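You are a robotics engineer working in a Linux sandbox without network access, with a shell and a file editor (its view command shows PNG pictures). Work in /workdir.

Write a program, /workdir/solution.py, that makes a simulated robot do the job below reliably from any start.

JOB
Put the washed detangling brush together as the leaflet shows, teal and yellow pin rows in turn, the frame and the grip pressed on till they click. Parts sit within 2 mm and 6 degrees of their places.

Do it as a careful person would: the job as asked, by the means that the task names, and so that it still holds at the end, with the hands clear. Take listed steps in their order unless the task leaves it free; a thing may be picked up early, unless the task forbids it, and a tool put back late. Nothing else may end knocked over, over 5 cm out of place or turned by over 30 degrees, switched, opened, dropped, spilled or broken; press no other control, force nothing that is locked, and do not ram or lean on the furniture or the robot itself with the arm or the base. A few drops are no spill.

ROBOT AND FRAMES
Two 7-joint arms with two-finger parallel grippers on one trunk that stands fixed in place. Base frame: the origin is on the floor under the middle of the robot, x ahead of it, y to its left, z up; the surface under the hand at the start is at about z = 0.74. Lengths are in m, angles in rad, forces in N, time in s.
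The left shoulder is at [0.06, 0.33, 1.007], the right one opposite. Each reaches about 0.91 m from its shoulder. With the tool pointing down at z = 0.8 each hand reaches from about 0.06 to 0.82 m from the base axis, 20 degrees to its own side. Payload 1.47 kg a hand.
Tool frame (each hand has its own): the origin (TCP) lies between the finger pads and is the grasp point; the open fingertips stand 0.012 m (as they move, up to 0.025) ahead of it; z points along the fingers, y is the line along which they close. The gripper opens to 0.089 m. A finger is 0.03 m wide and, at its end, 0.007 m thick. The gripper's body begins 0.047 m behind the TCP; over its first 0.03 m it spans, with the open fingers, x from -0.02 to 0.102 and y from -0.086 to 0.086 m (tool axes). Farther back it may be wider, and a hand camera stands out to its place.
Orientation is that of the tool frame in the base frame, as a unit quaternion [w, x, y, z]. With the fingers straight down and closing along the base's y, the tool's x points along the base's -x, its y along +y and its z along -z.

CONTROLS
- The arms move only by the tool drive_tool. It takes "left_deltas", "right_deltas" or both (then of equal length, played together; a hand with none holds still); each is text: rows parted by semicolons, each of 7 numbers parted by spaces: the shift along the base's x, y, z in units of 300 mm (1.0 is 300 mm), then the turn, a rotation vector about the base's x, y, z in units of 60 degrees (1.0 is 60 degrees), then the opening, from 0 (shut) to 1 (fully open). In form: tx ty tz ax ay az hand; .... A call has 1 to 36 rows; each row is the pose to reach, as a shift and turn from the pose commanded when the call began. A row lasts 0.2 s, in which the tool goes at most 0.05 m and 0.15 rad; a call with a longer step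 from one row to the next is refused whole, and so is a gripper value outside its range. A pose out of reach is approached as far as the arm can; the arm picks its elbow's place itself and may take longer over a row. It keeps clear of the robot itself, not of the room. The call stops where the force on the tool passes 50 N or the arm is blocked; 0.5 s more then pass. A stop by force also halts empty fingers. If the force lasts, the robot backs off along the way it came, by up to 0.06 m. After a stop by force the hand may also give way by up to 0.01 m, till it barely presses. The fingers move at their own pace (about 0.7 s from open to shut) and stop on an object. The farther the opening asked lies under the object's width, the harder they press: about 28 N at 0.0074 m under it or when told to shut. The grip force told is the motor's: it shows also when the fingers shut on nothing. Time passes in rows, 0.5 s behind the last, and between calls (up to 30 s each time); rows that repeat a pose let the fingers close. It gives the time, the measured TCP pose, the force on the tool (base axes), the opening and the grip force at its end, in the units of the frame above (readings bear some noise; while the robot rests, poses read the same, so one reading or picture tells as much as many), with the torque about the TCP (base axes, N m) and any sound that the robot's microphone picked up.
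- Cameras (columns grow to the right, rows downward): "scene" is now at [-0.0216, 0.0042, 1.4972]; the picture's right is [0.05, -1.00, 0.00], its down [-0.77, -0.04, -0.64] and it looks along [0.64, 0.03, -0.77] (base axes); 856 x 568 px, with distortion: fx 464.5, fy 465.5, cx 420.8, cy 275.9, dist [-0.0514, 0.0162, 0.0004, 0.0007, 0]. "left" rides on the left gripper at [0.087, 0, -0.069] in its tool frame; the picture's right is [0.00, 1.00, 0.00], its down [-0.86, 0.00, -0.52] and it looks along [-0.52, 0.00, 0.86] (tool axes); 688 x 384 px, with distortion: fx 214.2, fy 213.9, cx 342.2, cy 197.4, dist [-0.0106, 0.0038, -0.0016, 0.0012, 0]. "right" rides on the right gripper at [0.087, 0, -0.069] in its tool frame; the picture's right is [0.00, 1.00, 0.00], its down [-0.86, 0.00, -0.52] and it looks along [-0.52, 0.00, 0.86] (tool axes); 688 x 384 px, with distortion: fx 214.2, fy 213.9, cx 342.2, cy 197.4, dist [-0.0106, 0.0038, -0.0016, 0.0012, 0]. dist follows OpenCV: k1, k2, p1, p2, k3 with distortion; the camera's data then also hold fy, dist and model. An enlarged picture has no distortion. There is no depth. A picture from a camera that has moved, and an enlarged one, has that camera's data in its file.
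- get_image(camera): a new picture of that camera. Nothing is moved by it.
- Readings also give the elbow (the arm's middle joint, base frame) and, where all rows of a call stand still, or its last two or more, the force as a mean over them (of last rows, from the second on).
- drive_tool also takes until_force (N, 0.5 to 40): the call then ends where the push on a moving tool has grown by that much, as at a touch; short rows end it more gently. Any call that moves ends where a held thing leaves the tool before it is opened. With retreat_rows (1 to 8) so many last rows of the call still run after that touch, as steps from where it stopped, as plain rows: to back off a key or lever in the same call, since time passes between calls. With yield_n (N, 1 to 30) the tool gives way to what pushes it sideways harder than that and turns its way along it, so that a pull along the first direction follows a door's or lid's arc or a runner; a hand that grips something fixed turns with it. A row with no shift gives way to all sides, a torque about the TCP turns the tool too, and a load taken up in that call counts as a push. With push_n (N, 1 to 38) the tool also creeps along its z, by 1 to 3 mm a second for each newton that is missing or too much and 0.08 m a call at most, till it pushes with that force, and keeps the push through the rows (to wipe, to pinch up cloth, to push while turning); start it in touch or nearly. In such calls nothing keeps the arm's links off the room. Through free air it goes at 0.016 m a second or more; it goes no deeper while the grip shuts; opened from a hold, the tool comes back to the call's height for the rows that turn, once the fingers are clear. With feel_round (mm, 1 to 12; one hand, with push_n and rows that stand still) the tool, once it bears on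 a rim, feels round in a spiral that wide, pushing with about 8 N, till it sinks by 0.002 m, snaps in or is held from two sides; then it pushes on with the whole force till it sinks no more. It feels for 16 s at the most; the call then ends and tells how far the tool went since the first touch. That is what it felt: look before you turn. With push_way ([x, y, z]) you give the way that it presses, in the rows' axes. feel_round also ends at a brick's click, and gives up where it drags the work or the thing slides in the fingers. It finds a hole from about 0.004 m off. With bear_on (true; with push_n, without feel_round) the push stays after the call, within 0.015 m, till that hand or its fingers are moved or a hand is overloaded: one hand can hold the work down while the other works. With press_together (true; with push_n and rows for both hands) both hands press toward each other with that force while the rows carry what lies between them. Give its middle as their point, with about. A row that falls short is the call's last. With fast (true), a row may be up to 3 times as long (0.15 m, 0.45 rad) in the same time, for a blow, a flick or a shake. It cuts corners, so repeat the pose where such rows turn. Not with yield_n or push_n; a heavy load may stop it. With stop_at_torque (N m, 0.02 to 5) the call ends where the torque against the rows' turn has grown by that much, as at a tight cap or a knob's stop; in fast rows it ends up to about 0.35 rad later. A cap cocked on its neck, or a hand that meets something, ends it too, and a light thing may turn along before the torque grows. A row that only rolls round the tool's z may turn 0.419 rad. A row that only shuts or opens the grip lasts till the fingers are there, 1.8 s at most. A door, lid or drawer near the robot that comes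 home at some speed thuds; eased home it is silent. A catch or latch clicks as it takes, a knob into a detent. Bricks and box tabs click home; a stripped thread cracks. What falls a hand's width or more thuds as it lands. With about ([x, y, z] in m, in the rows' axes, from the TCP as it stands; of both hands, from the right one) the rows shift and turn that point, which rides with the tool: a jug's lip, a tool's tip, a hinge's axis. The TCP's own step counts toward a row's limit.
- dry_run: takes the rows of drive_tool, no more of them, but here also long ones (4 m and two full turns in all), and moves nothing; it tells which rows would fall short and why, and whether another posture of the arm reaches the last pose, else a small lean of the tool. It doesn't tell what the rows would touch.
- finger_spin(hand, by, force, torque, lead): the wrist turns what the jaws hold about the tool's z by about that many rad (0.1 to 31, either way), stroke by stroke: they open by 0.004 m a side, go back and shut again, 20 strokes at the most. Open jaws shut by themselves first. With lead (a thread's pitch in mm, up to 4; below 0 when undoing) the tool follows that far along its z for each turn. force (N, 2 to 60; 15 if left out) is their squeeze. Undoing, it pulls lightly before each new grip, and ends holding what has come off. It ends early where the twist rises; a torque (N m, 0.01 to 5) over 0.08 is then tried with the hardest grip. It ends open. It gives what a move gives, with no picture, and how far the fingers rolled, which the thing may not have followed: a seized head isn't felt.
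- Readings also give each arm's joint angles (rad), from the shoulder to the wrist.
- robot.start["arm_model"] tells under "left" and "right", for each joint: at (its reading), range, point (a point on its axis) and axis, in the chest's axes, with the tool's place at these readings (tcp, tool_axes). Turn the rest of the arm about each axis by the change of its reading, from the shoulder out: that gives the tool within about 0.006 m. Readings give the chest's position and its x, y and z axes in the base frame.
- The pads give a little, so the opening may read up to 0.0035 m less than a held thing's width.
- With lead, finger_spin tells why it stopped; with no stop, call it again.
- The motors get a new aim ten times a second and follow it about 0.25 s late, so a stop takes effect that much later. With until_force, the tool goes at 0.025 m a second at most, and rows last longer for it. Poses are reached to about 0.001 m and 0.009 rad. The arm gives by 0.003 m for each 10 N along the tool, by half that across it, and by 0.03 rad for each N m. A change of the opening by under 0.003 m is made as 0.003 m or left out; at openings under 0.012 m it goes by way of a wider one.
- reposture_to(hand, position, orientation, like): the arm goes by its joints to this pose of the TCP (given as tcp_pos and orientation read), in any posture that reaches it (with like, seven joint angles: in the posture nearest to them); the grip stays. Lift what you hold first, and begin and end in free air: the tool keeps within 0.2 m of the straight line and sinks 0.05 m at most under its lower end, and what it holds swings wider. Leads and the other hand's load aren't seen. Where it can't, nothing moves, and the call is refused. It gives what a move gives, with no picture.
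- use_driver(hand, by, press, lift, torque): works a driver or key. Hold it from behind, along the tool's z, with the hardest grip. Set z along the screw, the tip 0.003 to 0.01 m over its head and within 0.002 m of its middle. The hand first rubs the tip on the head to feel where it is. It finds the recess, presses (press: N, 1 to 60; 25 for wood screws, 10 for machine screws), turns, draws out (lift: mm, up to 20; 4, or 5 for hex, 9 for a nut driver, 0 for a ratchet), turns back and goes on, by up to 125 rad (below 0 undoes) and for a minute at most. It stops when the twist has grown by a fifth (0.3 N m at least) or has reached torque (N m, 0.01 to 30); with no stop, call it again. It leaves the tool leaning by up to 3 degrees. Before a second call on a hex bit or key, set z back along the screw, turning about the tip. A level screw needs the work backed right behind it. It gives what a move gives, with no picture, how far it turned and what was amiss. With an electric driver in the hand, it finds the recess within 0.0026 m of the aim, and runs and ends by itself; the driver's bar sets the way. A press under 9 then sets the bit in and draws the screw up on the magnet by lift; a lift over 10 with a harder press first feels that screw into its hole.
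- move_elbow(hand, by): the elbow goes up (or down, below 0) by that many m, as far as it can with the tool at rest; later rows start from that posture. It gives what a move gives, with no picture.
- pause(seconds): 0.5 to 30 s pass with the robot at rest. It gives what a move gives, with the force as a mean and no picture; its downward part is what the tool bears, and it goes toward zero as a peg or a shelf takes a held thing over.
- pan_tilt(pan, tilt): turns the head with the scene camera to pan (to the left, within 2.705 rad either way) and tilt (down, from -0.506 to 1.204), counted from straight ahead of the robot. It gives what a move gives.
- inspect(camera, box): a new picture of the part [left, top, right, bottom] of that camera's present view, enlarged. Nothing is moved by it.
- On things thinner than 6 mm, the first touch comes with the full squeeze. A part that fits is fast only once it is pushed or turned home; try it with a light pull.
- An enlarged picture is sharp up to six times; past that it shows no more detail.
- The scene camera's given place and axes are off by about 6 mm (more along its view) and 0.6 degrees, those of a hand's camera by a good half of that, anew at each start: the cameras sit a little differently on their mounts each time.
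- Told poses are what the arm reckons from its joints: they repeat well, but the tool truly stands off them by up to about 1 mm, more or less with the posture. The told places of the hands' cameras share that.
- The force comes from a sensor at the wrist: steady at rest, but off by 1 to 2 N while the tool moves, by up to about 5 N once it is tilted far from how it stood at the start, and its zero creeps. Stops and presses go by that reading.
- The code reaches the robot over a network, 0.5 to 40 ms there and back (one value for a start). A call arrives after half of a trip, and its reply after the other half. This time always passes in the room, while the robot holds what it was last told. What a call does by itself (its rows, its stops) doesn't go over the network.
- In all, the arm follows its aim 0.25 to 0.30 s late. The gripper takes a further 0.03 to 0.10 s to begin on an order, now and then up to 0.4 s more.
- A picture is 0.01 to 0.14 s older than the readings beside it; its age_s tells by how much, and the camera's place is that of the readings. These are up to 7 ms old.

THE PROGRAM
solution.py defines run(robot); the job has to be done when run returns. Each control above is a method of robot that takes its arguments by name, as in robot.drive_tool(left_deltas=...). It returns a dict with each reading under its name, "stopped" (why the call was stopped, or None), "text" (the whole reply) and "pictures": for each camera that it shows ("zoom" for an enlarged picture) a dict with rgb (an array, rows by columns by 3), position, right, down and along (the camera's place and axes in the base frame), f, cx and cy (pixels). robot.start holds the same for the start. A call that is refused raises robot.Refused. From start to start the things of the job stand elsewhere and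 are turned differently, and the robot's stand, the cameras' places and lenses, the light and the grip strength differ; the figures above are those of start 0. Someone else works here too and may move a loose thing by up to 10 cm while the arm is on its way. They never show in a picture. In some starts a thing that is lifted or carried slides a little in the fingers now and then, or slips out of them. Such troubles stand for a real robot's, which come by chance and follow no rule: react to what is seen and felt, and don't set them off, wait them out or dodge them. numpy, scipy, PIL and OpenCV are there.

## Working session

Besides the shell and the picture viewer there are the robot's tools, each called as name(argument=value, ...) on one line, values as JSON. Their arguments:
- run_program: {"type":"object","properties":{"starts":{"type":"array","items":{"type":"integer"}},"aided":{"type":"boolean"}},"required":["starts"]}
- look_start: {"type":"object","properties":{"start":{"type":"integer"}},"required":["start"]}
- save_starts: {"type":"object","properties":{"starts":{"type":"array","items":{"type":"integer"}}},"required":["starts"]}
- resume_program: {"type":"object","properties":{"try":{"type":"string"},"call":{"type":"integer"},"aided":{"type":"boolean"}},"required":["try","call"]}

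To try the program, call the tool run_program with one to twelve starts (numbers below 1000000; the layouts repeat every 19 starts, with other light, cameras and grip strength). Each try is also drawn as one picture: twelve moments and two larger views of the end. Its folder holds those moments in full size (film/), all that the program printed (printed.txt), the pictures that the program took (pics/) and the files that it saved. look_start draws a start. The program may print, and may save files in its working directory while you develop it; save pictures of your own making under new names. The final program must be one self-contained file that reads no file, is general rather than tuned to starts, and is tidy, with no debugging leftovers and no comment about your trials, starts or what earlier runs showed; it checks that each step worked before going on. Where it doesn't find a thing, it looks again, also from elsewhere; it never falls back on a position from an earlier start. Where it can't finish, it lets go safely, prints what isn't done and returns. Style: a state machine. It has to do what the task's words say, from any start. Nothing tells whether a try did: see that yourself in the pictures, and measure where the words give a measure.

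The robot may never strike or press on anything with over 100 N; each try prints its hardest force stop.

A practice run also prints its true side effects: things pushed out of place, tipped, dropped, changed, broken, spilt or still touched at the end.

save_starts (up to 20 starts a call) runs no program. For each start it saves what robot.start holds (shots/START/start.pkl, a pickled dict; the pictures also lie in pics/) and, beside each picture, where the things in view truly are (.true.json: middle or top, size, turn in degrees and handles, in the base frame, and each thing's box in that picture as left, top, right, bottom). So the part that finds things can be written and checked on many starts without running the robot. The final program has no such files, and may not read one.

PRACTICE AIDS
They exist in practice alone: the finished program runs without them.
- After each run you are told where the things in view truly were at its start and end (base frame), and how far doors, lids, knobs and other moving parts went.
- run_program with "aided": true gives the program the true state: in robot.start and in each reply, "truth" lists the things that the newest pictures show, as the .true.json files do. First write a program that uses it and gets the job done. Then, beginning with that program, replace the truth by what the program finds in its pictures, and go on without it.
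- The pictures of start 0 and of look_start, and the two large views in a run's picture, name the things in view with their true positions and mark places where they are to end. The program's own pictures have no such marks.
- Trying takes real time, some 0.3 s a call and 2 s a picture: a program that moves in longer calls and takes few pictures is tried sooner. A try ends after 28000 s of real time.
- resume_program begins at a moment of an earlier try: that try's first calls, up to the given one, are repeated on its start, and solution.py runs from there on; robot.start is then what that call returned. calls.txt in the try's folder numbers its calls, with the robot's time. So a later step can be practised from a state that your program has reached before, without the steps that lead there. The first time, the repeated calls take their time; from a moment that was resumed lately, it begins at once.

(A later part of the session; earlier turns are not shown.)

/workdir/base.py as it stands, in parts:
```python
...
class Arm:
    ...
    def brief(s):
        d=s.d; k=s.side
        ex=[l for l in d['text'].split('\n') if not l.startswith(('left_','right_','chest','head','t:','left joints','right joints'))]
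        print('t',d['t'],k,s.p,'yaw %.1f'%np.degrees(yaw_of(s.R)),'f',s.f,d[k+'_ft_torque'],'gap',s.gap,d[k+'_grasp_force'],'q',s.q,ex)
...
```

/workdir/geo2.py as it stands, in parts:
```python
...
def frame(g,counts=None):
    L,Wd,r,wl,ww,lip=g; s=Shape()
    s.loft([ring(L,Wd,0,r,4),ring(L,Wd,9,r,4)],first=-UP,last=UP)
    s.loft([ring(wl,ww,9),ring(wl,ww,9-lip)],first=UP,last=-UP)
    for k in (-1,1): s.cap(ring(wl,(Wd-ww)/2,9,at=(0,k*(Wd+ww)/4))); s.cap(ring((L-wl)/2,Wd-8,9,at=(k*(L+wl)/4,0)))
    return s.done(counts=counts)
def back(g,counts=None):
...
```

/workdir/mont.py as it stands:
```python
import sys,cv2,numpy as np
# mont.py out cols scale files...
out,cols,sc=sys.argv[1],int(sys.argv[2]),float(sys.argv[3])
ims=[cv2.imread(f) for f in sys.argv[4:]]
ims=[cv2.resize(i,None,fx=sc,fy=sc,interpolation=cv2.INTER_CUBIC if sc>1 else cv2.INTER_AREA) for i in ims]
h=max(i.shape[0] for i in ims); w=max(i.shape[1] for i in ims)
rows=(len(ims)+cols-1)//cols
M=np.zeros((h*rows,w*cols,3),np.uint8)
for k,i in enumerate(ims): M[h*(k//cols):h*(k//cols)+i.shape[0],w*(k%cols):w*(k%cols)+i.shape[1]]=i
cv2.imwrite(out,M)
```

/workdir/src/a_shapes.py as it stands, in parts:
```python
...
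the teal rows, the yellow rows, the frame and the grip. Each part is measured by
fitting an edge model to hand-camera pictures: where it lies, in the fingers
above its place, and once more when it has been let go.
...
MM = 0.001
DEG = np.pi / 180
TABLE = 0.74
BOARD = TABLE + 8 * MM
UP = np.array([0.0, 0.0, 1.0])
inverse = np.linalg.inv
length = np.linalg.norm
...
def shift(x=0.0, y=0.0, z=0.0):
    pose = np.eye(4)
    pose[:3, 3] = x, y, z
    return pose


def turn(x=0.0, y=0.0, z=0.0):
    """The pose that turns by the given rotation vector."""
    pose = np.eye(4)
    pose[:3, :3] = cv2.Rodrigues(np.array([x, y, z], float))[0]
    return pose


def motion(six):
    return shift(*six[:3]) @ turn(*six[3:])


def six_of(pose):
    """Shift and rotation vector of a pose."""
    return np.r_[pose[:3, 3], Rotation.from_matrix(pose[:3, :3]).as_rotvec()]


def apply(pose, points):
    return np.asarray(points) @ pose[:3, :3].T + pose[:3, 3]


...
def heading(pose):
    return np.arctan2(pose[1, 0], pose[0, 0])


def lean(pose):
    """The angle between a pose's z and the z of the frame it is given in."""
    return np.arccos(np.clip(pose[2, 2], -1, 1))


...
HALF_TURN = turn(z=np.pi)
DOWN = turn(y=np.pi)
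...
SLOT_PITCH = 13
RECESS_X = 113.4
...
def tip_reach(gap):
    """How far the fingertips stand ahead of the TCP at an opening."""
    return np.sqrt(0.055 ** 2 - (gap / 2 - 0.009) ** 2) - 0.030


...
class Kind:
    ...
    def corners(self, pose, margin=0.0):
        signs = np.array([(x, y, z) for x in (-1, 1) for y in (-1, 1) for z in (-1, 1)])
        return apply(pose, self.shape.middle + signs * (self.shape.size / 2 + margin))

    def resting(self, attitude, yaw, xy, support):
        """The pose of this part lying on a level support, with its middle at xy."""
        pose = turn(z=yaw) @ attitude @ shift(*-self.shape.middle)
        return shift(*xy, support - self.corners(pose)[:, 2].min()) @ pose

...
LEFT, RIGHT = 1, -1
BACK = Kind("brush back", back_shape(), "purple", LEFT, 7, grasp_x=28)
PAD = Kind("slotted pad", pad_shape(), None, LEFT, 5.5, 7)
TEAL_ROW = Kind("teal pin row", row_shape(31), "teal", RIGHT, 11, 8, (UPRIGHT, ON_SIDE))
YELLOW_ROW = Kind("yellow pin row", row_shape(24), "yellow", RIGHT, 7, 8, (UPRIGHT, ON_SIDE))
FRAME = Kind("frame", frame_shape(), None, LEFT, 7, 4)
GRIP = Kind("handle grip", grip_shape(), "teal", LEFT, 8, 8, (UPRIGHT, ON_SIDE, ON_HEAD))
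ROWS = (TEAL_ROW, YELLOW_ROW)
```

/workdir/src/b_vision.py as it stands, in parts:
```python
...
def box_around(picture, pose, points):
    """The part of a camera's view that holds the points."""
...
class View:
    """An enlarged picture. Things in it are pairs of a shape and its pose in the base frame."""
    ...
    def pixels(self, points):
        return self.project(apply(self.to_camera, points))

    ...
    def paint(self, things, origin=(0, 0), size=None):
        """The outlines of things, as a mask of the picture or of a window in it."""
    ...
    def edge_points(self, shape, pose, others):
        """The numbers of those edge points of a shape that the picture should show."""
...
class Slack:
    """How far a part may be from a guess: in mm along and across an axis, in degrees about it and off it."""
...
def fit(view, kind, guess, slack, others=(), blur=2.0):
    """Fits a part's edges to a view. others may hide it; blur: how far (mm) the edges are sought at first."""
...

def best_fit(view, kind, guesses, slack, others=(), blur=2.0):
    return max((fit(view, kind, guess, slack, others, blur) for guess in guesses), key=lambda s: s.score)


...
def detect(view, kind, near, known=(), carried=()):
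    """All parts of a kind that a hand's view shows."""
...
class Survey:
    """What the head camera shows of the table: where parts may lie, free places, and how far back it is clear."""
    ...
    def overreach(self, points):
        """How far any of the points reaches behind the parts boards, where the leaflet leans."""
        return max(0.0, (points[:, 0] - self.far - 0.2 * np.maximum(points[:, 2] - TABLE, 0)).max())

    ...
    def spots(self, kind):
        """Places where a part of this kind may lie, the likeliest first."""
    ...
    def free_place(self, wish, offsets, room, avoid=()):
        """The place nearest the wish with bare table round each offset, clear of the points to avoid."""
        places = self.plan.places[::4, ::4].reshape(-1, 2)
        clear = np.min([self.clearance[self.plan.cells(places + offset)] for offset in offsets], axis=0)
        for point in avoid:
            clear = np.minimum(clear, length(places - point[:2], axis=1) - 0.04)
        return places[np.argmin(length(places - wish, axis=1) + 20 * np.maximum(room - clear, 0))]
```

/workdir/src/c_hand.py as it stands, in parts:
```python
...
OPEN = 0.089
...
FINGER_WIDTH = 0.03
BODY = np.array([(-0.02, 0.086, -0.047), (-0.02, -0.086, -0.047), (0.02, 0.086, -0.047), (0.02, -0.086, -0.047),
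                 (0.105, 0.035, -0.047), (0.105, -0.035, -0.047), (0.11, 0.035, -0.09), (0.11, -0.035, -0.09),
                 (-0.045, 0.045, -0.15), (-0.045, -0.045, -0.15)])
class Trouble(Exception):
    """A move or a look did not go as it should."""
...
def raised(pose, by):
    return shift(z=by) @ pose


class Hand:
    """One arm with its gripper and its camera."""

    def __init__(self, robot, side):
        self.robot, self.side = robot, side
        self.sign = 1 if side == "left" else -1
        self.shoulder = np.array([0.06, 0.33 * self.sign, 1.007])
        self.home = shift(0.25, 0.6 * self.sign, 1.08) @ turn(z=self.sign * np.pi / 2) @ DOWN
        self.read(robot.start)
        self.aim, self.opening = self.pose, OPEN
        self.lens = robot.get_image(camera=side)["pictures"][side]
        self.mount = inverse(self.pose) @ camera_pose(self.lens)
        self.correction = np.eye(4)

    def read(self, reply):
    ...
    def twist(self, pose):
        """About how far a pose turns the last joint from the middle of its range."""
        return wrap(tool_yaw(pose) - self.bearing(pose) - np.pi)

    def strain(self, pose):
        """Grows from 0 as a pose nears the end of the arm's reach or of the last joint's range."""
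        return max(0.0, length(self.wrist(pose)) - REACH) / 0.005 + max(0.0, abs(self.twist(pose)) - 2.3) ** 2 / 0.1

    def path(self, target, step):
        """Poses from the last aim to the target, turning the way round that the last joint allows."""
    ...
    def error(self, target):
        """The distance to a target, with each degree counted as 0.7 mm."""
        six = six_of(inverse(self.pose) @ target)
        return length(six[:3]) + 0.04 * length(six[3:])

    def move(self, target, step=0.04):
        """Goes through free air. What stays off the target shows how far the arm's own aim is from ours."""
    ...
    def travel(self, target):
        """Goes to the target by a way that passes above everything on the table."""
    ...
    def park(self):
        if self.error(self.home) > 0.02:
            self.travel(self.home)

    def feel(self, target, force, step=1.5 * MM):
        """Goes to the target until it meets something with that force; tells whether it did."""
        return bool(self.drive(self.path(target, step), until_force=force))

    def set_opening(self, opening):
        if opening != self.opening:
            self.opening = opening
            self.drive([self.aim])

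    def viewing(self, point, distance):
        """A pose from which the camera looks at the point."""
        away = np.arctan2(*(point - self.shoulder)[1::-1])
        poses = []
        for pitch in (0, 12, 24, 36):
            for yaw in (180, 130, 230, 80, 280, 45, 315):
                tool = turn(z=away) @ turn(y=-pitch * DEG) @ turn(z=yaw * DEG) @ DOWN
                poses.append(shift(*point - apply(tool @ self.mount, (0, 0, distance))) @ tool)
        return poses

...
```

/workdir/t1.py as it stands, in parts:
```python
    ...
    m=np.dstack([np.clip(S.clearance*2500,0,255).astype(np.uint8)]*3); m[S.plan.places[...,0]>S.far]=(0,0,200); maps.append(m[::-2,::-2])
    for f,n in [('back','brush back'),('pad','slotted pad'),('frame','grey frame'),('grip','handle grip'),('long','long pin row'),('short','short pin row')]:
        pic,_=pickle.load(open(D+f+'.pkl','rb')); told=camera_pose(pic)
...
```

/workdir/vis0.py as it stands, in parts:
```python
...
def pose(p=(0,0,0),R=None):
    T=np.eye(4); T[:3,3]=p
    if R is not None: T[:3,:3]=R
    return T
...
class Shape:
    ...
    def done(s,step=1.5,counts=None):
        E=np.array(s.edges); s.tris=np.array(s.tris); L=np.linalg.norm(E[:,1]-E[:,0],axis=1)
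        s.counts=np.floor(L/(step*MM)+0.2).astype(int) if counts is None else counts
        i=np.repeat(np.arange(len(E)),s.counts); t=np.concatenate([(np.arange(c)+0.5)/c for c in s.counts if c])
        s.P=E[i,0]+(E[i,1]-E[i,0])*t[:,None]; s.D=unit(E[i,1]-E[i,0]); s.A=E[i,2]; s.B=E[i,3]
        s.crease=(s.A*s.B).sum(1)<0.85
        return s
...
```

```bash
cd /workdir && python3 - <<'EOF'
p='/workdir/src/c_hand.py'; s=open(p).read()
def rep(a,b):
    global s
    assert s.count(a)==1,(s.count(a),a); s=s.replace(a,b)
rep('''    def __init__(self, robot, side):
        self.robot, self.side = robot, side
        self.sign = 1 if side == "left" else -1
''','''    def __init__(self, robot, sign):
        self.robot, self.sign = robot, sign
        self.side = "left" if sign == LEFT else "right"
''')
rep('''robot.get_image(camera=side)["pictures"][side]''','''robot.get_image(camera=self.side)["pictures"][self.side]''')
a=s.index('    def viewing(self')
s=s[:a]+'''    def viewing(self, point, distance, yaw, pitch=0.0):
        """A pose with the camera looking at a point; yaw and pitch count from the way out from the shoulder."""
        outward = np.arctan2(*(point - self.shoulder)[1::-1])
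        tool = turn(z=outward) @ turn(y=-pitch) @ turn(z=yaw) @ DOWN
        return shift(*point - apply(tool @ self.mount, (0, 0, distance))) @ tool

    def fingers(self):
        return fingers_shape(self.gap), self.pose

    def look(self, points):
        """An enlarged view of the points."""
        box = box_around(self.lens, self.pose @ self.mount @ self.correction, points)
        picture = self.robot.inspect(camera=self.side, box=box)["pictures"]["zoom"]
        return View(picture, self.correction, [self.fingers()])

    def calibrate(self, back):
        """Finds how the camera truly sits, from views of the brush back on the table; returns the back's pose."""
        head = np.array([(x, y, z) for x in (-0.075, 0.1) for y in (-0.05, 0.05) for z in (0, 0.015)])
        views = []
        for yaw, distance in ((90, 0.21), (90, 0.14), (180, 0.14), (180, 0.21), (270, 0.21), (270, 0.14)):
            self.travel(self.viewing(apply(back, (0.01, 0, 0.015)), distance, yaw * DEG))
            view = self.look(apply(back, head))
            found = detect(view, BACK, back[:3, 3])
            if not found:
                return None
            sighting = fit(view, BACK, found[0].pose, Slack(8, 4, 2, 2))
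            views.append((view.told, view.to_camera @ sighting.pose))

        def back_at(x):
            return shift(x[6], x[7], TABLE) @ turn(z=x[8])

        def misfit(x):
            errors = [six_of(inverse(back_at(x)) @ told @ motion(x[:6]) @ seen) for told, seen in views]
            return np.r_[(errors * np.array([1, 1, 0.7, 0.02, 0.02, 0.05])).ravel() / MM, x[:3] * 30, x[3:6] * 30]

        start = np.r_[six_of(self.correction), back[:2, 3], heading(back)]
        result = least_squares(misfit, start, loss="soft_l1", f_scale=0.5, x_scale=0.01)
        if np.abs(result.fun).max() > 1.5:
            return None
        self.correction = motion(result.x[:6])
        return back_at(result.x)


class Grasp:
    """A way to take a part. held: the part's pose in the tool frame; width: what the fingers shut on."""

    def __init__(self, kind, quarters, yaw, pitch=0.0):
        """From above, for a part rolled by so many quarter turns; yaw is the tool's, from the part's length."""
        roll = turn(x=quarters * np.pi / 2)
        size = np.abs(roll[:3, :3] @ kind.shape.size)
        self.upright = quarters % 4 == 0
        self.by_ends = abs(np.sin(yaw)) > 0.5
        self.width = size[0] if self.by_ends else size[1]
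        bite = kind.bite if self.upright else min(size[2] - 1 * MM, 10 * MM)
        corner = FINGER_WIDTH / 2 * abs(np.sin(pitch))
        bite -= corner if self.upright else max(0.0, corner - (size[2] - 1 * MM - bite))
        tips = shift(kind.grasp_x, 0, size[2] / 2 - bite) @ turn(z=yaw) @ DOWN @ turn(y=pitch)
        origin = shift(*kind.shape.middle * (0, 1, 1))
        self.held = inverse(origin @ inverse(roll) @ tips @ shift(z=-tip_reach(self.width)))
        self.pitch, self.bite = pitch, bite
        self.passable = self.by_ends and pitch == 0 and self.held[0, 2] < 0.5

    def tool(self, part):
        return part @ inverse(self.held)


def quarters_of(pose, up=UP):
    """By how many quarter turns about its length a part is rolled."""
    _, y, z = up @ pose[:3, :3]
    return round(np.arctan2(y, z) / (np.pi / 2))


def grasps(kind, pose):
    quarters = quarters_of(pose)
    yaws = (0, 180) if quarters == 0 else (90, 270) if kind in ROWS else (0, 90, 180, 270)
    return [Grasp(kind, quarters, yaw * DEG, pitch * DEG) for yaw in yaws for pitch in range(-24, 25, 6)]
'''
open(p,'w').write(s)
EOF
cat > src/d_job.py <<'EOF'


# ---------------------------------------------------------------- the job

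SITE = (0.38, 0.0)
SITE_TURN = turn(z=np.pi / 2)
PAD_SEAT = shift(z=8 * MM)
HOVER = 0.045
TRIES = 8


class Step:
    """A part and its seat, given in the frame of the back."""

    def __init__(self, kind, seat, words):
        self.kind, self.seat, self.words = kind, seat, words
        self.base = PAD if kind in ROWS else BACK
        self.tries = 0


def leaflet():
    def row(kind, slot):
        seat = shift((slot - 4) * SLOT_PITCH * MM, 0, 11 * MM) @ turn(z=np.pi / 2)
        return Step(kind, seat, "%s in slot %d" % (kind.name, slot))

    return [Step(BACK, np.eye(4), "brush back laid out"), Step(PAD, PAD_SEAT, "pad in the back"),
            *[row(TEAL_ROW, slot) for slot in (1, 3, 5, 7)], *[row(YELLOW_ROW, slot) for slot in (2, 4, 6)],
            Step(FRAME, shift(z=15 * MM), "frame pressed on"),
            Step(GRIP, shift(RECESS_X * MM, 0, 6.5 * MM), "grip pressed in")]


def nearest_twin(kind, pose, model):
    """Of a symmetrical part's two equal poses, the one that is turned most like the model."""
    return pose @ HALF_TURN if kind is not BACK and pose[:3, 0] @ model[:3, 0] < 0 else pose


def offset_from(kind, pose, seat):
    """A part's shift and turn from its seat."""
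    return six_of(inverse(seat) @ nearest_twin(kind, pose, seat))


class Job:
    """The state machine. Each state is a method that returns the next one."""

    def __init__(self, robot):
        self.robot = robot
        self.hands = {sign: Hand(robot, sign) for sign in (LEFT, RIGHT)}
        self.hand = self.hands[LEFT]
        self.todo, self.done = leaflet(), []
        self.survey = None
        self.brush = None       # the back's pose
        self.part = None        # the pose of the part of this step, while it lies somewhere
        self.grasp = None       # how the working hand holds it, while it does
        self.leads = {step.kind: [] for step in self.todo}

    def run(self):
        state = self.find
        while state:
            try:
                state = state()
            except (Trouble, self.robot.Refused):
                state = self.give_up if state == self.recover else None if state == self.give_up else self.recover

    # ---- what is known

    @property
    def step(self):
        return self.todo[0]

    @property
    def kind(self):
        return self.step.kind

    @property
    def other_hand(self):
        return self.hands[-self.hand.sign]

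    def carried(self):
        """What is on the back so far, in its frame."""
        return [(step.kind.shape, step.seat) for step in self.done if step.kind is not BACK]

    def assembly(self, without=None):
        """The brush as far as it is built."""
        return [(step.kind.shape, self.brush @ step.seat) for step in self.done if step is not without]

    def in_hand(self):
        return [(self.kind.shape, self.hand.pose @ self.grasp.held)] if self.grasp else []

    def may_retry(self):
        self.step.tries += 1
        return self.step.tries < TRIES

    def use(self, hand):
        self.hand = hand
        self.other_hand.park()

    def awkwardness(self, hand, tool):
        return hand.strain(tool) + self.survey.overreach(apply(tool, BODY)) / 0.01

    def spare_place(self):
        """Bare table beside the brush, for laying a part down or passing it on."""
        brush = [apply(self.brush, (x, 0, 0)) for x in np.arange(-0.05, 0.17, 0.03)]
        return self.survey.free_place((0.40, -0.17), [(0, 0)], 0.07, brush)

    # ---- looking

    def take_survey(self):
        for hand in self.hands.values():
            hand.park()
        self.robot.pan_tilt(pan=0.2, tilt=0.88)
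        self.survey = Survey(View(self.robot.inspect(camera="scene", box=[80, 60, 776, 520])["pictures"]["zoom"]))

    def places_to_search(self, kind):
        """Where the part was last seen, where the head camera sees its like, and then the whole table."""
        leads, last = self.leads[kind], np.array([0.5, 0.2 * kind.side, BOARD])
        while leads:
            last = leads.pop(0)
            yield last
        self.take_survey()
        leads += self.survey.spots(kind)[:5]
        while leads:
            yield leads.pop(0)
        grid = [np.array([x, y, BOARD]) for x in (0.36, 0.54, 0.72) for y in np.arange(-0.4, 0.65, 0.2)]
        yield from sorted(grid, key=lambda p: length(p - last))

    def search(self, kind):
        """The sightings of a kind at the first place that has any."""
        for spot in self.places_to_search(kind):
            hands = [self.hand] if self.grasp else [self.hands[kind.side], self.hands[-kind.side]]
            options = [(hand, hand.viewing(spot, 0.22, yaw * DEG, pitch * DEG), order + pitch / 15)
                       for order, hand in zip((0, 6), hands) for pitch in (0, 12, 24, 36)
                       for yaw in (180, 135, 225, 90, 270, 50, 310)]
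            hand, tool, _ = min(options, key=lambda o: self.awkwardness(*o[:2]) + o[2])
            if hand.strain(tool) > 6:
                continue
            self.use(hand)
            if not self.grasp:
                hand.set_opening(OPEN)
            hand.travel(tool)
            reach = 0.15 if kind is BACK else 0.11
            sightings = self.sight(kind, spot + [(x, y, 0) for x in (-reach, reach) for y in (-reach, reach)])
            if sightings:
                return sightings
        return []

    def sight(self, kind, points):
        """The loose parts of a kind in a view of the points, the nearest to their middle first."""
        view, middle = self.hand.look(points), np.mean(points, 0)
        known = self.in_hand() + ([] if kind is BACK else self.assembly())
        sightings = detect(view, kind, middle, known, self.carried() if kind is BACK else ())
        return sorted(sightings, key=lambda s: length(kind.middle(s.pose) - middle))

    def measure_brush(self, view, others):
        """Brings the brush's pose up to date from the part that this step builds on; tells whether it is there."""
        step = next(step for step in self.done if step.kind is self.step.base)
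        sighting = fit(view, step.kind, self.brush @ step.seat, Slack(1.5, 3, 3, 0.5),
                       self.assembly(without=step) + others, 3)
        if sighting.good:
            self.brush = sighting.pose @ inverse(step.seat)
        return sighting.good

    def holds(self):
        return self.hand.gap > max(self.grasp.width - 6 * MM, 0.3 * MM)

    # ---- states

    def find(self):
        sightings = self.search(self.kind)
        if not sightings:
            return self.give_up
        self.part = sightings[0].pose
        return self.pick

    def find_brush(self):
        self.leads[BACK] = [BACK.middle(self.brush)]
        sightings = self.search(BACK)
        if not sightings or not self.may_retry():
            return self.give_up
        self.brush = sightings[0].pose
        return self.carry if self.grasp else self.check

    def choose_grasp(self):
        def cost(option):
            hand, grasp = option
            tool = grasp.tool(self.part)
            return (max(self.awkwardness(hand, tool), self.awkwardness(hand, tool @ shift(z=-HOVER)))
                    + abs(grasp.pitch) / (8 * DEG) + 4 * (hand.sign != self.kind.side) - 2 * grasp.passable
                    + 0.1 * abs(hand.twist(tool)))

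        return min(((hand, grasp) for hand in self.hands.values() for grasp in grasps(self.kind, self.part)), key=cost)

    def pick(self):
        kind = self.kind
        hand, grasp = self.choose_grasp()
        self.use(hand)
        hand.set_opening(OPEN)
        hand.travel(grasp.tool(self.part) @ shift(z=-HOVER))
        self.leads[kind].insert(0, kind.middle(self.part))
        sightings = self.sight(kind, kind.corners(self.part, 0.012))
        if not sightings:
            return self.find if self.may_retry() else self.give_up
        expected, self.part = self.part, nearest_twin(kind, sightings[0].pose, self.part)
        change = six_of(inverse(expected) @ self.part)
        if length(change[:3]) > 0.02 or length(change[3:]) > 20 * DEG:
            return self.pick if self.may_retry() else self.give_up
        tool = grasp.tool(self.part)
        hand.opening = min(grasp.width + 0.018, OPEN)
        hand.move(tool @ shift(z=-grasp.bite - 4 * MM), 0.012)
        if hand.feel(tool, 6) and hand.error(tool) > 2.5 * MM:
            raise Trouble("the fingers meet something")
        hand.set_opening(0.0)
        self.grasp = grasp
        grasp.held = inverse(hand.pose) @ self.part
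        if not self.holds() or hand.gap > grasp.width + 2 * MM:
            return self.let_go
        hand.move(raised(hand.aim, 0.02), 0.005)
        return self.carry

    def carry(self):
        if not self.holds():
            return self.let_go
        if self.kind is not BACK and self.grasp.upright:
            return self.align
        return self.hand_over if self.grasp.passable else self.lay_down

    def lay_down(self):
        hand, kind, held = self.hand, self.kind, self.grasp.held
        if kind is BACK:
            xy = self.survey.free_place(SITE, [(0, y) for y in (-0.04, 0.05, 0.15)], 0.07)
            self.part = shift(*xy, TABLE) @ SITE_TURN
        else:
            attitude = turn(x=quarters_of(held, -UP) * np.pi / 2)
            options = [kind.resting(attitude, yaw, self.spare_place(), TABLE) for yaw in (0, np.pi)]
            self.part = min(options, key=lambda pose: pose[1, 2] * hand.sign)
        tool = self.grasp.tool(self.part)
        hand.travel(raised(tool, 0.012))
        if not self.holds():
            return self.let_go
        hand.feel(raised(tool, -8 * MM), 4)
        self.release(min(hand.gap + 0.02, OPEN))
        return self.calibrate if kind is BACK else self.pick

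    def release(self, opening):
        self.hand.set_opening(opening)
        self.grasp = None
        self.hand.move(self.hand.aim @ shift(z=-0.025), 0.008)

    def let_go(self):
        self.leads[self.kind].insert(0, self.hand.pose[:3, 3] * (1, 1, 0) + BOARD * UP)
        self.release(min(self.grasp.width + 0.02, OPEN))
        return self.find if self.may_retry() else self.give_up

    def calibrate(self):
        for hand in (self.hand, self.other_hand):
            self.use(hand)
            hand.set_opening(OPEN)
            self.brush = hand.calibrate(self.part)
            if self.brush is None:
                self.leads[BACK] = [BACK.middle(self.part)]
                return self.find if self.may_retry() else self.give_up
        return self.next_step

    def hand_over(self):
        giver, taker, kind = self.hand, self.other_hand, self.kind
        tool = turn(x=-giver.sign * np.pi / 4) @ turn(z=-giver.sign * np.pi / 2) @ DOWN
        tool = shift(*np.r_[self.spare_place(), TABLE + 0.09] - kind.middle(tool @ self.grasp.held)) @ tool
        giver.travel(tool)
        if not self.holds():
            return self.let_go
        part = giver.pose @ self.grasp.held
        options = [Grasp(kind, quarters_of(part, -tool[:3, 0]), yaw) for yaw in (0, np.pi)]
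        grasp = min(options, key=lambda g: abs(taker.twist(g.tool(part))))
        taker.set_opening(grasp.width + 0.04)
        taker.travel(grasp.tool(part) @ shift(z=-0.08))
        taker.move(grasp.tool(part) @ shift(z=-0.035), 0.015)
        view = taker.look(kind.corners(part, 0.012))
        sighting = fit(view, kind, part, Slack(1.5, 3, 8, 1.5, tool[:3, 1]), [giver.fingers()], 3)
        if not sighting.good:
            raise Trouble("the part is not seen in the other hand")
        target = grasp.tool(sighting.pose)
        taker.opening = grasp.width + 0.012
        taker.move(target @ shift(z=-grasp.bite - 4 * MM), 0.01)
        if taker.feel(target, 5):
            raise Trouble("the fingers meet something")
        taker.set_opening(0.0)
        grasp.held = inverse(taker.pose) @ sighting.pose
        self.release(self.grasp.width + 0.014)
        giver.move(giver.aim @ shift(z=-0.04), 0.02)
        self.grasp = grasp
        self.use(taker)
        return self.carry

    def seat(self):
        """Where the held part belongs, turned the way that suits the arm."""
        seat = self.brush @ self.step.seat
        return min((seat, seat @ HALF_TURN), key=lambda s: abs(self.hand.twist(self.grasp.tool(s))))

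    def align(self):
        hand, kind, grasp = self.hand, self.kind, self.grasp
        for height in (0.038, kind.depth + 5 * MM):
            seat = self.seat()
            hand.travel(grasp.tool(raised(seat, height)))
            if not self.holds():
                return self.let_go
            part = hand.pose @ grasp.held
            base = self.step.base.corners(self.brush) if kind is not GRIP else kind.corners(seat, 0.02)
            view = hand.look(np.vstack([kind.corners(part, 0.006), base]))
            sighting = fit(view, kind, part, Slack(1, 3, 6, 1, hand.pose[:3, 1]), self.assembly(), 3)
            if not sighting.good:
                raise Trouble("the part is not seen in the fingers")
            grasp.held = inverse(hand.pose) @ sighting.pose
            if not self.measure_brush(view, self.in_hand()):
                return self.find_brush
        return self.insert

    def insert(self):
        hand, kind, seat = self.hand, self.kind, self.seat()
        hand.move(self.grasp.tool(raised(seat, kind.depth + 2 * MM)), 0.005)
        hand.feel(self.grasp.tool(raised(seat, 4.5 * MM if kind is YELLOW_ROW else -1 * MM)), 8)
        short = (hand.pose @ self.grasp.held)[2, 3] - seat[2, 3]
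        if short > kind.depth - 1.5 * MM:
            hand.move(raised(hand.aim, 0.012), 0.005)
            return self.align if self.may_retry() else self.give_up
        self.release(hand.gap + (4 * MM if kind in ROWS else 0.012))
        return self.check

    def check(self):
        hand, kind = self.hand, self.kind
        seat = self.brush @ self.step.seat
        hand.opening = OPEN
        hand.move(raised(hand.aim, 0.02), 0.005)
        view = hand.look(kind.corners(seat, 0.02))
        sighting = fit(view, kind, seat, Slack(3, 2, 3, 3), self.assembly(), 3)
        self.measure_brush(view, [(kind.shape, sighting.pose)])
        offset = offset_from(kind, sighting.pose, self.brush @ self.step.seat)
        print(self.step.words, np.r_[offset[:3] / MM, offset[3:] / DEG].round(1))
        if kind in (FRAME, GRIP) and not self.step.tries:
            self.step.tries += 1
            return self.press
        return self.next_step

    def press(self):
        hand, kind = self.hand, self.kind
        opening = 0.044 if kind is FRAME else 0.0
        seat = self.brush @ self.step.seat
        tools = [pose @ shift(z=kind.height + tip_reach(opening)) @ DOWN for pose in (seat, seat @ HALF_TURN)]
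        tool = min(tools, key=hand.error)
        hand.travel(raised(tool, 0.03))
        hand.set_opening(opening)
        hand.move(raised(tool, 0.008), 0.01)
        hand.feel(raised(tool, -0.02), 40, 1 * MM)
        hand.move(raised(tool, 0.025), 0.01)
        return self.check

    def next_step(self):
        self.done.append(self.todo.pop(0))
        return self.find if self.todo else self.finish

    def recover(self):
        hand = self.hand
        hand.move(raised(hand.aim, 0.03), 0.01)
        if not self.may_retry():
            return self.give_up
        return self.carry if self.grasp else self.find

    def finish(self):
        for hand in self.hands.values():
            hand.park()

    def give_up(self):
        print("Not done: " + "; ".join(step.words for step in self.todo))
        return self.finish


def run(robot):
    Job(robot).run()
EOF
cat > src/z_dev.py <<'EOF'


# ================================================================ DEV ONLY
import pickle, os, time, functools, traceback
_log = open("log.txt", "w") if os.path.basename(os.getcwd())[:3].isdigit() else open("/tmp/log.txt", "w")
np.set_printoptions(precision=1, suppress=True, linewidth=250)
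_G = dict(n=0, view=None, fits=[], truth=None, job=None, t=0, depth=0)
_NAMES = {"brush back": "brush back", "slotted pad": "slotted pad", "teal pin row": "long pin row", "yellow pin row": "short pin row", "frame": "grey frame", "handle grip": "handle grip"}
_KINDS = [BACK, PAD, TEAL_ROW, YELLOW_ROW, FRAME, GRIP]
def say(*a):
    print(*a, file=_log, flush=True)
def _flush():
    v = _G["view"]
    if v is None: return
    im = np.clip(v.image[..., ::-1] * 1.4, 0, 255).astype(np.uint8).copy()
    cs, _ = cv2.findContours(v.paint(v.fingers).astype(np.uint8), cv2.RETR_LIST, cv2.CHAIN_APPROX_SIMPLE)
    cv2.drawContours(im, cs, -1, (255, 100, 0), 1)
    for s, others in _G["fits"]:
        P = s.kind.shape.points[v.edge_points(s.kind.shape, s.pose, others)]
        for u in v.pixels(apply(s.pose, P)): cv2.circle(im, tuple(int(a) for a in np.clip(u, -999, 999) * 16), 8, (0, 0, 255) if s.good else (255, 0, 255), -1, cv2.LINE_AA, 4)
    cv2.putText(im, "%d %s" % (v.n, v.label), (4, 16), 0, 0.55, (255, 255, 255), 1, cv2.LINE_AA)
    os.makedirs("ov", exist_ok=True); cv2.imwrite("ov/%03d.jpg" % v.n, im)
    pickle.dump(dict(picture=v.picture, correction=inverse(v.told) @ v.pose, fingers=v.finger_args, calls=v.calls, truth=v.truth, label=v.label), open("ov/%03d.pkl" % v.n, "wb"))
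    _G["view"], _G["fits"] = None, []
def _pack(x):
    if isinstance(x, Kind): return ("KIND", _KINDS.index(x))
    if isinstance(x, Shape):
        k = [k for k in _KINDS if k.shape is x]
        return ("SHAPE", _KINDS.index(k[0])) if k else ("FINGERS", x.gap)
    if isinstance(x, Slack): return ("SLACK", x.along, x.across, x.about, x.off, x.axis)
    if isinstance(x, (list, tuple)): return [_pack(i) for i in x]
    return x
_fs = fingers_shape
def fingers_shape(gap):
    s = _fs(gap); s.gap = gap; return s
_vi = View.__init__
def _view_init(self, picture, correction=np.eye(4), fingers=()):
    _flush(); _vi(self, picture, correction, fingers)
    _G["n"] += 1; self.n, self.picture, self.calls, self.truth, self.label = _G["n"], picture, [], _G["truth"], _G.get("label", "")
    self.finger_args = _pack(list(fingers)); _G["view"] = self
View.__init__ = _view_init
def _desc(s):
    text = "%s %s y%.1f l%.1f s%.2f c%.2f" % (s.kind.name, s.kind.middle(s.pose) * 1e3, heading(s.pose) / DEG, lean(s.pose) / DEG, s.support, s.cover)
    T = [t["centre"] for t in _G["truth"] or [] if t["name"] == _NAMES[s.kind.name]]
    if T:
        d = s.kind.middle(s.pose) - T; text += " err %s" % (d[length(d, axis=1).argmin()] * 1e3)
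    return text + ("" if s.good else " BAD")
def _wrap_vision(name, others_at):
    f = globals()[name]
    def g(view, *a, **k):
        _G["depth"] += 1
        try: r = f(view, *a, **k)
        finally: _G["depth"] -= 1
        if not _G["depth"]:
            view.calls.append((name, _pack(a), k)); others = a[others_at] if len(a) > others_at else ()
            for s in (r if isinstance(r, list) else [r]):
                say("      v%d %s %s" % (view.n, name, _desc(s)))
                if view is _G["view"]: _G["fits"].append((s, others))
            if r == []: say("      v%d %s %s: none" % (view.n, name, a[0].name))
        return r
    globals()[name] = g
_wrap_vision("fit", 3); _wrap_vision("best_fit", 3); _wrap_vision("detect", 2)
_feel = Hand.feel
def _feel2(self, target, force, *a, **k):
    r = _feel(self, target, force, *a, **k)
    say("      feel %s %gN -> %s left %s f %s gap %.1f" % (self.side, force, r, (self.pose - target)[:3, 3] * 1e3, self.force, self.gap * 1e3)); return r
Hand.feel = _feel2
_cal = Hand.calibrate
def _cal2(self, back):
    r = _cal(self, back); c = six_of(self.correction)
    say("      calib", self.side, c[:3] * 1e3, (c[3:] / DEG).round(2).tolist(), None if r is None else (r[:3, 3] * 1e3, round(heading(r) / DEG, 2)), "res %.2f" % _G.get("res", -1)); return r
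Hand.calibrate = _cal2
_lsq = least_squares
def least_squares(*a, **k):
    r = _lsq(*a, **k); _G["res"] = np.abs(r.fun).max(); return r
class _Robot:
    def __init__(self, robot): self._r = robot; self.start = robot.start; self.Refused = robot.Refused; self.count = 0
    def __getattr__(self, name):
        def call(**k):
            self.count += 1; _G["call"] = self.count
            d = getattr(self._r, name)(**k)
            if d.get("pictures"): _G["truth"] = d.get("truth")
            _G["t"] = d.get("t", _G["t"])
            extra = [l for l in d["text"].split("\n") if not l.startswith(("left_", "right_", "chest", "head", "t:", "left joints", "right joints")) and "changed by as much" not in l]
            if extra and name not in ("inspect", "get_image"): say("      >>", " | ".join(extra)[:300])
            return d
        return call
def _wrap_state(name):
    f = getattr(Job, name)
    def g(self):
        h = self.hand; _G["label"] = "%s %s" % (name, self.step.words if self.todo else "")
        say("%5.0f c%d %s [%s] try %s %s gap %.1f" % (_G["t"], _G.get("call", 0), name.upper(), self.step.words if self.todo else "", self.step.tries if self.todo else "", h.side, h.gap * 1e3))
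        try: return f(self)
        except Exception as e:
            say("      !!", type(e).__name__, e)
            if not isinstance(e, Trouble): traceback.print_exc(file=_log); _log.flush()
            raise
    g.__name__ = name; setattr(Job, name, g)
import inspect as _inspect
_src = _inspect.getsource(Job); 
for _name in __import__("re").findall(r"    def (\w+)\(self\):", _src[_src.index("# ---- states"):]):
    if _name not in ("seat", "choose_grasp"): _wrap_state(_name)
def run(robot):
    t0 = time.process_time()
    try:
        job = _G["job"] = Job(_Robot(robot)); job.run()
    finally:
        _flush(); say("cpu %.0f" % (time.process_time() - t0))
EOF
cat > build.sh <<'EOF'
#!/bin/sh
cd /workdir
cat src/a_shapes.py src/b_vision.py src/c_hand.py src/d_job.py > solution.py
if [ "$1" = dev ]; then
  python3 - <<'PY'
import re
job=open('src/d_job.py').read(); names=re.findall(r"    def (\w+)\(self\):", job[job.index("# ---- states"):])
dev=open('src/z_dev.py').read().replace("STATE_NAMES",repr(names))
open('solution.py','a').write(dev)
PY
fi
python3 -c "import solution" && wc -l solution.py
EOF
python3 - <<'EOF'
p='/workdir/src/z_dev.py'; s=open(p).read()
a=s.index('import inspect as _inspect'); b=s.index('    if _name not in ("seat"')
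s=s[:a]+'for _name in STATE_NAMES:\n'+s[b:]
open(p,'w').write(s)
EOF
chmod +x build.sh; ./build.sh dev
```

```text
1353 solution.py
```

run_program(starts=[0], aided=true)

```text
start 0: the program ran to its end; ended at 318 s after 247 calls; force stops 0; side effects: none; picture: runs/007_start0/film.png
truly, at the start (base frame, m): brush back middle [0.582, 0.053, 0.748], turned -141.0 degrees; slotted pad middle [0.479, 0.253, 0.753], turned 159.0 degrees; long pin row middle [0.524, -0.135, 0.763], turned -91.0 degrees; short pin row middle [0.624, -0.137, 0.76], turned -91.0 degrees; long pin row middle [0.523, -0.19, 0.763], turned -91.0 degrees; short pin row middle [0.623, -0.192, 0.76], turned -91.0 degrees; long pin row middle [0.522, -0.245, 0.763], turned -91.0 degrees; short pin row middle [0.621, -0.247, 0.76], turned -91.0 degrees; long pin row middle [0.52, -0.3, 0.763], turned -91.0 degrees; grey frame middle [0.585, 0.314, 0.759], turned -82.0 degrees; handle grip middle [0.729, 0.314, 0.755], turned -164.0 degrees; parts board middle [0.57, 0.342, 0.747], turned -82.0 degrees; parts board middle [0.612, -0.227, 0.747], turned -91.0 degrees
truly, at the end (base frame, m): brush back middle [0.374, 0.063, 0.748], turned 91.0 degrees; slotted pad middle [0.479, 0.253, 0.753], turned 159.0 degrees; long pin row middle [0.524, -0.135, 0.763], turned -91.0 degrees; short pin row middle [0.624, -0.137, 0.76], turned -91.0 degrees; long pin row middle [0.523, -0.19, 0.763], turned -91.0 degrees; short pin row middle [0.623, -0.192, 0.76], turned -91.0 degrees; long pin row middle [0.522, -0.245, 0.763], turned -91.0 degrees; short pin row middle [0.621, -0.247, 0.76], turned -91.0 degrees; long pin row middle [0.52, -0.3, 0.763], turned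 -91.0 degrees; grey frame middle [0.585, 0.314, 0.759], turned -82.0 degrees; handle grip middle [0.729, 0.314, 0.755], turned -164.0 degrees; folded teal t-shirt middle [0.453, 0.746, 0.769], turned -89.0 degrees; folded grey t-shirt middle [0.47, 0.751, 0.749], turned -91.0 degrees
Not done: brush back laid out; pad in the back; teal pin row in slot 1; teal pin row in slot 3; teal pin row in slot 5; teal pin row in slot 7; yellow pin row in slot 2; yellow pin row in slot 4; yellow pin row in slot 6; frame pressed on; grip pressed in
```

```bash
cd /workdir; head -50 runs/007_start0/log.txt; python3 mont.py pics/a.png 3 0.9 runs/007_start0/ov/00{2,3,4,5,6,7}.jpg
```

```text
    0 c2 FIND [brush back laid out] try 0 left gap 88.7
      v2 detect brush back [586.1  52.3 746.7] y-141.4 l0.3 s0.57 c0.95 err [ 4.1 -0.7 -1.3]
   15 c10 PICK [brush back laid out] try 0 left gap 88.7
      v3 detect brush back [575.9  49.8 747.5] y-141.6 l0.7 s0.72 c0.99 err [11.9  8.8 -0.5]
      feel left 6N -> False left [-0.1  0.2 -0.2] f [-0.2  0.4  0.1] gap 77.9
   25 c17 CARRY [brush back laid out] try 0 left gap 60.5
   25 c17 LAY_DOWN [brush back laid out] try 0 left gap 60.5
      feel left 4N -> True left [-0.1 -0.5  8.8] f [0.2 0.4 0.5] gap 60.5
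   37 c23 CALIBRATE [brush back laid out] try 0 left gap 80.2
      v4 detect brush back [374.3 105.2 747.1] y89.5 l0.1 s0.68 c0.95 err [ 0.3 -2.8 -0.9]
      v4 fit brush back [377.  105.1 741.4] y88.4 l3.3 s0.58 c0.94 err [ 3.  -2.9 -6.6]
      v5 detect brush back [373.9 105.2 747.2] y89.3 l0.4 s0.63 c0.94 err [-0.1 -2.8 -0.8]
      v5 fit brush back [373.9 105.2 747.2] y89.3 l0.5 s0.63 c0.93 err [-0.1 -2.8 -0.8]
      v6 detect brush back: none
      calib left [0. 0. 0.] [0.0, 0.0, 0.0] None res -1.00
   48 c34 FIND [brush back laid out] try 1 left gap 88.7
      v7 detect brush back: none
      v9 detect brush back [379.1 100.2 748.6] y89.9 l0.8 s0.34 c0.81 err [ 5.1 -7.8  0.6]
   60 c42 PICK [brush back laid out] try 1 left gap 88.7
      v10 detect brush back [376.   98.5 749.4] y89.3 l1.2 s0.61 c0.90 err [ 2.  -9.5  1.4]
      feel left 6N -> False left [ 0.4 -0.2  0.1] f [ 0.  -0.1 -0.2] gap 77.9
   71 c49 CARRY [brush back laid out] try 1 left gap 59.8
   71 c49 LAY_DOWN [brush back laid out] try 1 left gap 59.8
      feel left 4N -> True left [ 0.5 -1.   9.9] f [-0.3  0.4  1. ] gap 59.8
   80 c55 CALIBRATE [brush back laid out] try 1 left gap 79.2
      v11 detect brush back [269.7  59.2 747.7] y90.6 l0.3 s0.77 c0.94 err [-1.3 -3.8 -0.3]
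      v11 fit brush back [269.6  59.2 747.8] y90.6 l0.4 s0.77 c0.93 err [-1.4 -3.8 -0.2]
      v12 detect brush back [269.6  59.4 748.1] y90.4 l0.5 s0.69 c0.92 err [-1.4 -3.6  0.1]
      v12 fit brush back [272.2  58.6 743.3] y90.4 l4.0 s0.59 c0.94 err [ 1.2 -4.4 -4.7]
      v13 detect brush back: none
      calib left [0. 0. 0.] [0.0, 0.0, 0.0] None res -1.00
   92 c66 FIND [brush back laid out] try 2 left gap 88.7
      v14 detect brush back [275.3  54.  748.7] y90.8 l0.8 s0.34 c0.81 err [ 4.3 -9.   0.7]
   94 c69 PICK [brush back laid out] try 2 left gap 88.7
      v15 detect brush back [272.6  53.6 748.9] y90.3 l0.8 s0.62 c0.87 err [ 1.6 -9.4  0.9]
      feel left 6N -> False left [-0.1 -0.3 -0.4] f [0.1 0.  0.3] gap 77.9
  103 c76 CARRY [brush back laid out] try 2 left gap 59.8
  103 c76 LAY_DOWN [brush back laid out] try 2 left gap 59.8
      feel left 4N -> True left [0.4 0.2 9.4] f [0.  0.3 0.4] gap 59.8
  108 c80 CALIBRATE [brush back laid out] try 2 left gap 79.2
      v16 detect brush back [269.1  59.5 747.7] y90.9 l0.2 s0.75 c0.91 err [-0.9 -3.5 -0.3]
      v16 fit brush back [269.1  59.5 747.7] y90.9 l0.3 s0.75 c0.93 err [-0.9 -3.5 -0.3]
      v17 detect brush back [268.5  59.6 748. ] y90.7 l0.5 s0.70 c0.94 err [-1.5 -3.4  0. ]
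      v17 fit brush back [269.7  59.3 746.1] y90.8 l1.3 s0.59 c0.93 err [-0.3 -3.7 -1.9]
      v18 detect brush back: none
      calib left [0. 0. 0.] [0.0, 0.0, 0.0] None res -1.00
  120 c91 FIND [brush back laid out] try 3 left gap 88.7
      v19 detect brush back: none
      v21 detect brush back: none
      v22 detect brush back [273.1  55.9 745.9] y88.7 l2.0 s0.50 c0.92 err [ 3.1 -7.1 -2.1]
```

View /workdir/pics/a.png

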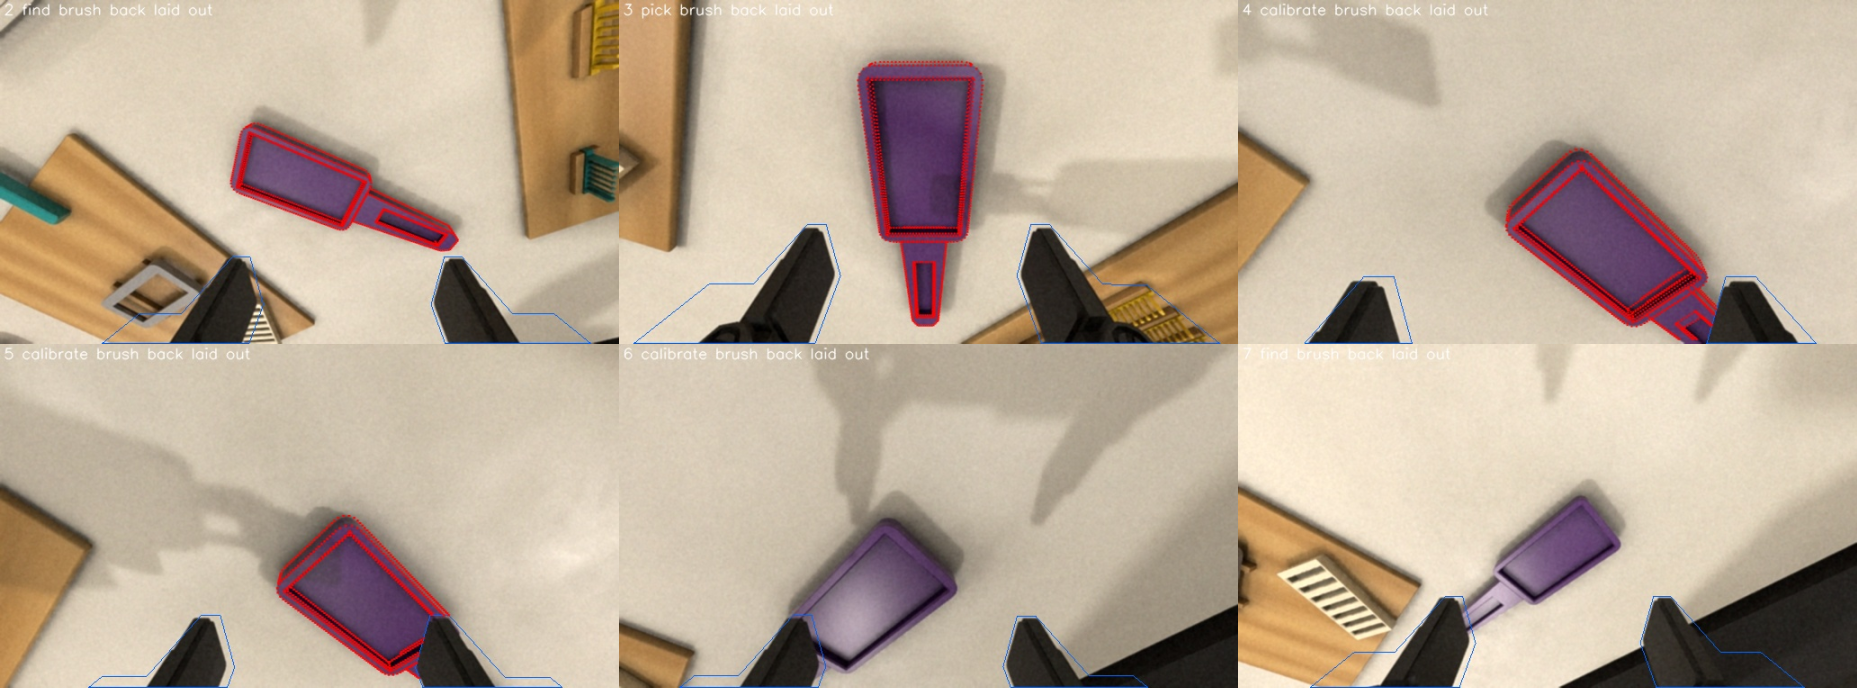

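```bash
cd /workdir && cat > devlib.py <<'EOF'
import pickle,time,glob,json,sys
exec(''.join(open('/workdir/src/'+f).read() for f in ('a_shapes.py','b_vision.py','c_hand.py','d_job.py')))
np.set_printoptions(precision=2,suppress=True,linewidth=200)
NAMES={'brush back':BACK,'slotted pad':PAD,'long pin row':TEAL_ROW,'short pin row':YELLOW_ROW,'grey frame':FRAME,'handle grip':GRIP}
KINDS=[BACK,PAD,TEAL_ROW,YELLOW_ROW,FRAME,GRIP]
def unpack(x):
    if isinstance(x,tuple):
        if x[0]=='KIND': return KINDS[x[1]]
        if x[0]=='SHAPE': return KINDS[x[1]].shape
        if x[0]=='FINGERS': return fingers_shape(x[1])
        if x[0]=='SLACK': return Slack(*x[1:])
    if isinstance(x,list): return [unpack(i) for i in x]
    return x
def load(run,n):
    d=pickle.load(open(glob.glob(f'/workdir/runs/{run}*/ov/{n:03d}.pkl')[0] if not str(run).startswith('/') else run,'rb'))
    v=View(d['picture'],d['correction'],unpack(d['fingers'])); v.truth=d['truth']; v.label=d['label']; v.raw=d['picture']['rgb']
    v.calls=[(name,unpack(a),k) for name,a,k in d['calls']]
    return v
def redo(v,i=0):
    name,a,k=v.calls[i]; r=globals()[name](v,*a,**k); others=a[2 if name=='detect' else 3] if len(a)>(2 if name=='detect' else 3) else ()
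    return (r if isinstance(r,list) else [r]),others
def overlay(view,sights,others=(),sc=1,gain=1.4,crop=None):
    im=cv2.resize(np.clip(view.raw[...,::-1]*gain,0,255).astype(np.uint8),None,fx=sc,fy=sc,interpolation=cv2.INTER_CUBIC)
    cs,_=cv2.findContours(view.paint(view.fingers).astype(np.uint8),cv2.RETR_LIST,cv2.CHAIN_APPROX_SIMPLE)
    cv2.drawContours(im,[(c*sc).astype(np.int32) for c in cs],-1,(255,100,0),1)
    for s in sights:
        P=s.kind.shape.points[view.edge_points(s.kind.shape,s.pose,others)]
        for u in view.pixels(apply(s.pose,P)): cv2.circle(im,tuple(int(a) for a in ((u+0.5)*sc-0.5)*16),8,(0,0,255),-1,cv2.LINE_AA,4)
    if crop is not None: im=im[int(crop[1]*sc):int(crop[3]*sc),int(crop[0]*sc):int(crop[2]*sc)]
    return im
def sheet(ims,cols,out='/workdir/pics/a.png'):
    h=max(i.shape[0] for i in ims); w=max(i.shape[1] for i in ims); rows=-(-len(ims)//cols); S=np.zeros((rows*h,cols*w,3),np.uint8)
    for k,i in enumerate(ims): S[k//cols*h:k//cols*h+i.shape[0],k%cols*w:k%cols*w+i.shape[1]]=i
    cv2.imwrite(out,S)
def truth_of(v,kind): return [t for t in v.truth or [] if NAMES.get(t['name']) is kind]
def desc(s,v=None):
    e=''
    if v is not None and truth_of(v,s.kind):
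        d=s.kind.middle(s.pose)-[t['centre'] for t in truth_of(v,s.kind)]; e=' err %s'%(d[length(d,axis=1).argmin()]*1e3).round(1)
    return '%s %s y%.1f l%.1f s%.2f c%.2f%s'%(s.kind.name,(s.kind.middle(s.pose)*1e3).round(1),heading(s.pose)/DEG,lean(s.pose)/DEG,s.support,s.cover,e)
EOF
cat > t2.py <<'EOF'
from devlib import *
ims=[]
for n in (3,10):
    v=load('007',n); r,o=redo(v); print(desc(r[0],v),truth_of(v,BACK),v.f,v.told[:3,3])
    ims+=[overlay(v,[],o,2.2,crop=(240,40,440,382)),overlay(v,r,o,2.2,crop=(240,40,440,382))]
sheet(ims,4)
for n in (6,7):
    v=load('007',n); print(np.percentile(v.tones[...,1:].reshape(-1,2),[50],axis=0), v.tones[305,280],v.tones[295,290],v.tones[270,310], v.image[305,280])
EOF
python3 t2.py
```

```text
brush back [575.9  49.8 747.5] y-141.6 l0.7 s0.72 c0.99 err [11.9  8.8 -0.5] [{'name': 'brush back', 'centre': [0.564, 0.041, 0.748], 'size': [0.219, 0.06, 0.015], 'yaw': -141.0, 'tilt': 0, 'foot_top_z': [0.74, 0.755]}] 274.4 [0.67 0.12 0.88]
brush back [376.   98.5 749.4] y89.3 l1.2 s0.61 c0.90 err [ 2.  -9.5  1.4] [{'name': 'brush back', 'centre': [0.374, 0.108, 0.748], 'size': [0.219, 0.06, 0.015], 'yaw': 90.0, 'tilt': 0, 'foot_top_z': [0.74, 0.755]}] 277.3 [ 0.38 -0.01  0.89]
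[[ 0.06 -0.11]] [4.7  0.11 0.08] [4.58 0.13 0.12] [4.2  0.19 0.22] [118.56 105.92 115.26]
[[ 0.06 -0.11]] [4.85 0.11 0.09] [4.86 0.13 0.11] [3.69 0.3  0.37] [138.86 123.44 134.86]
```

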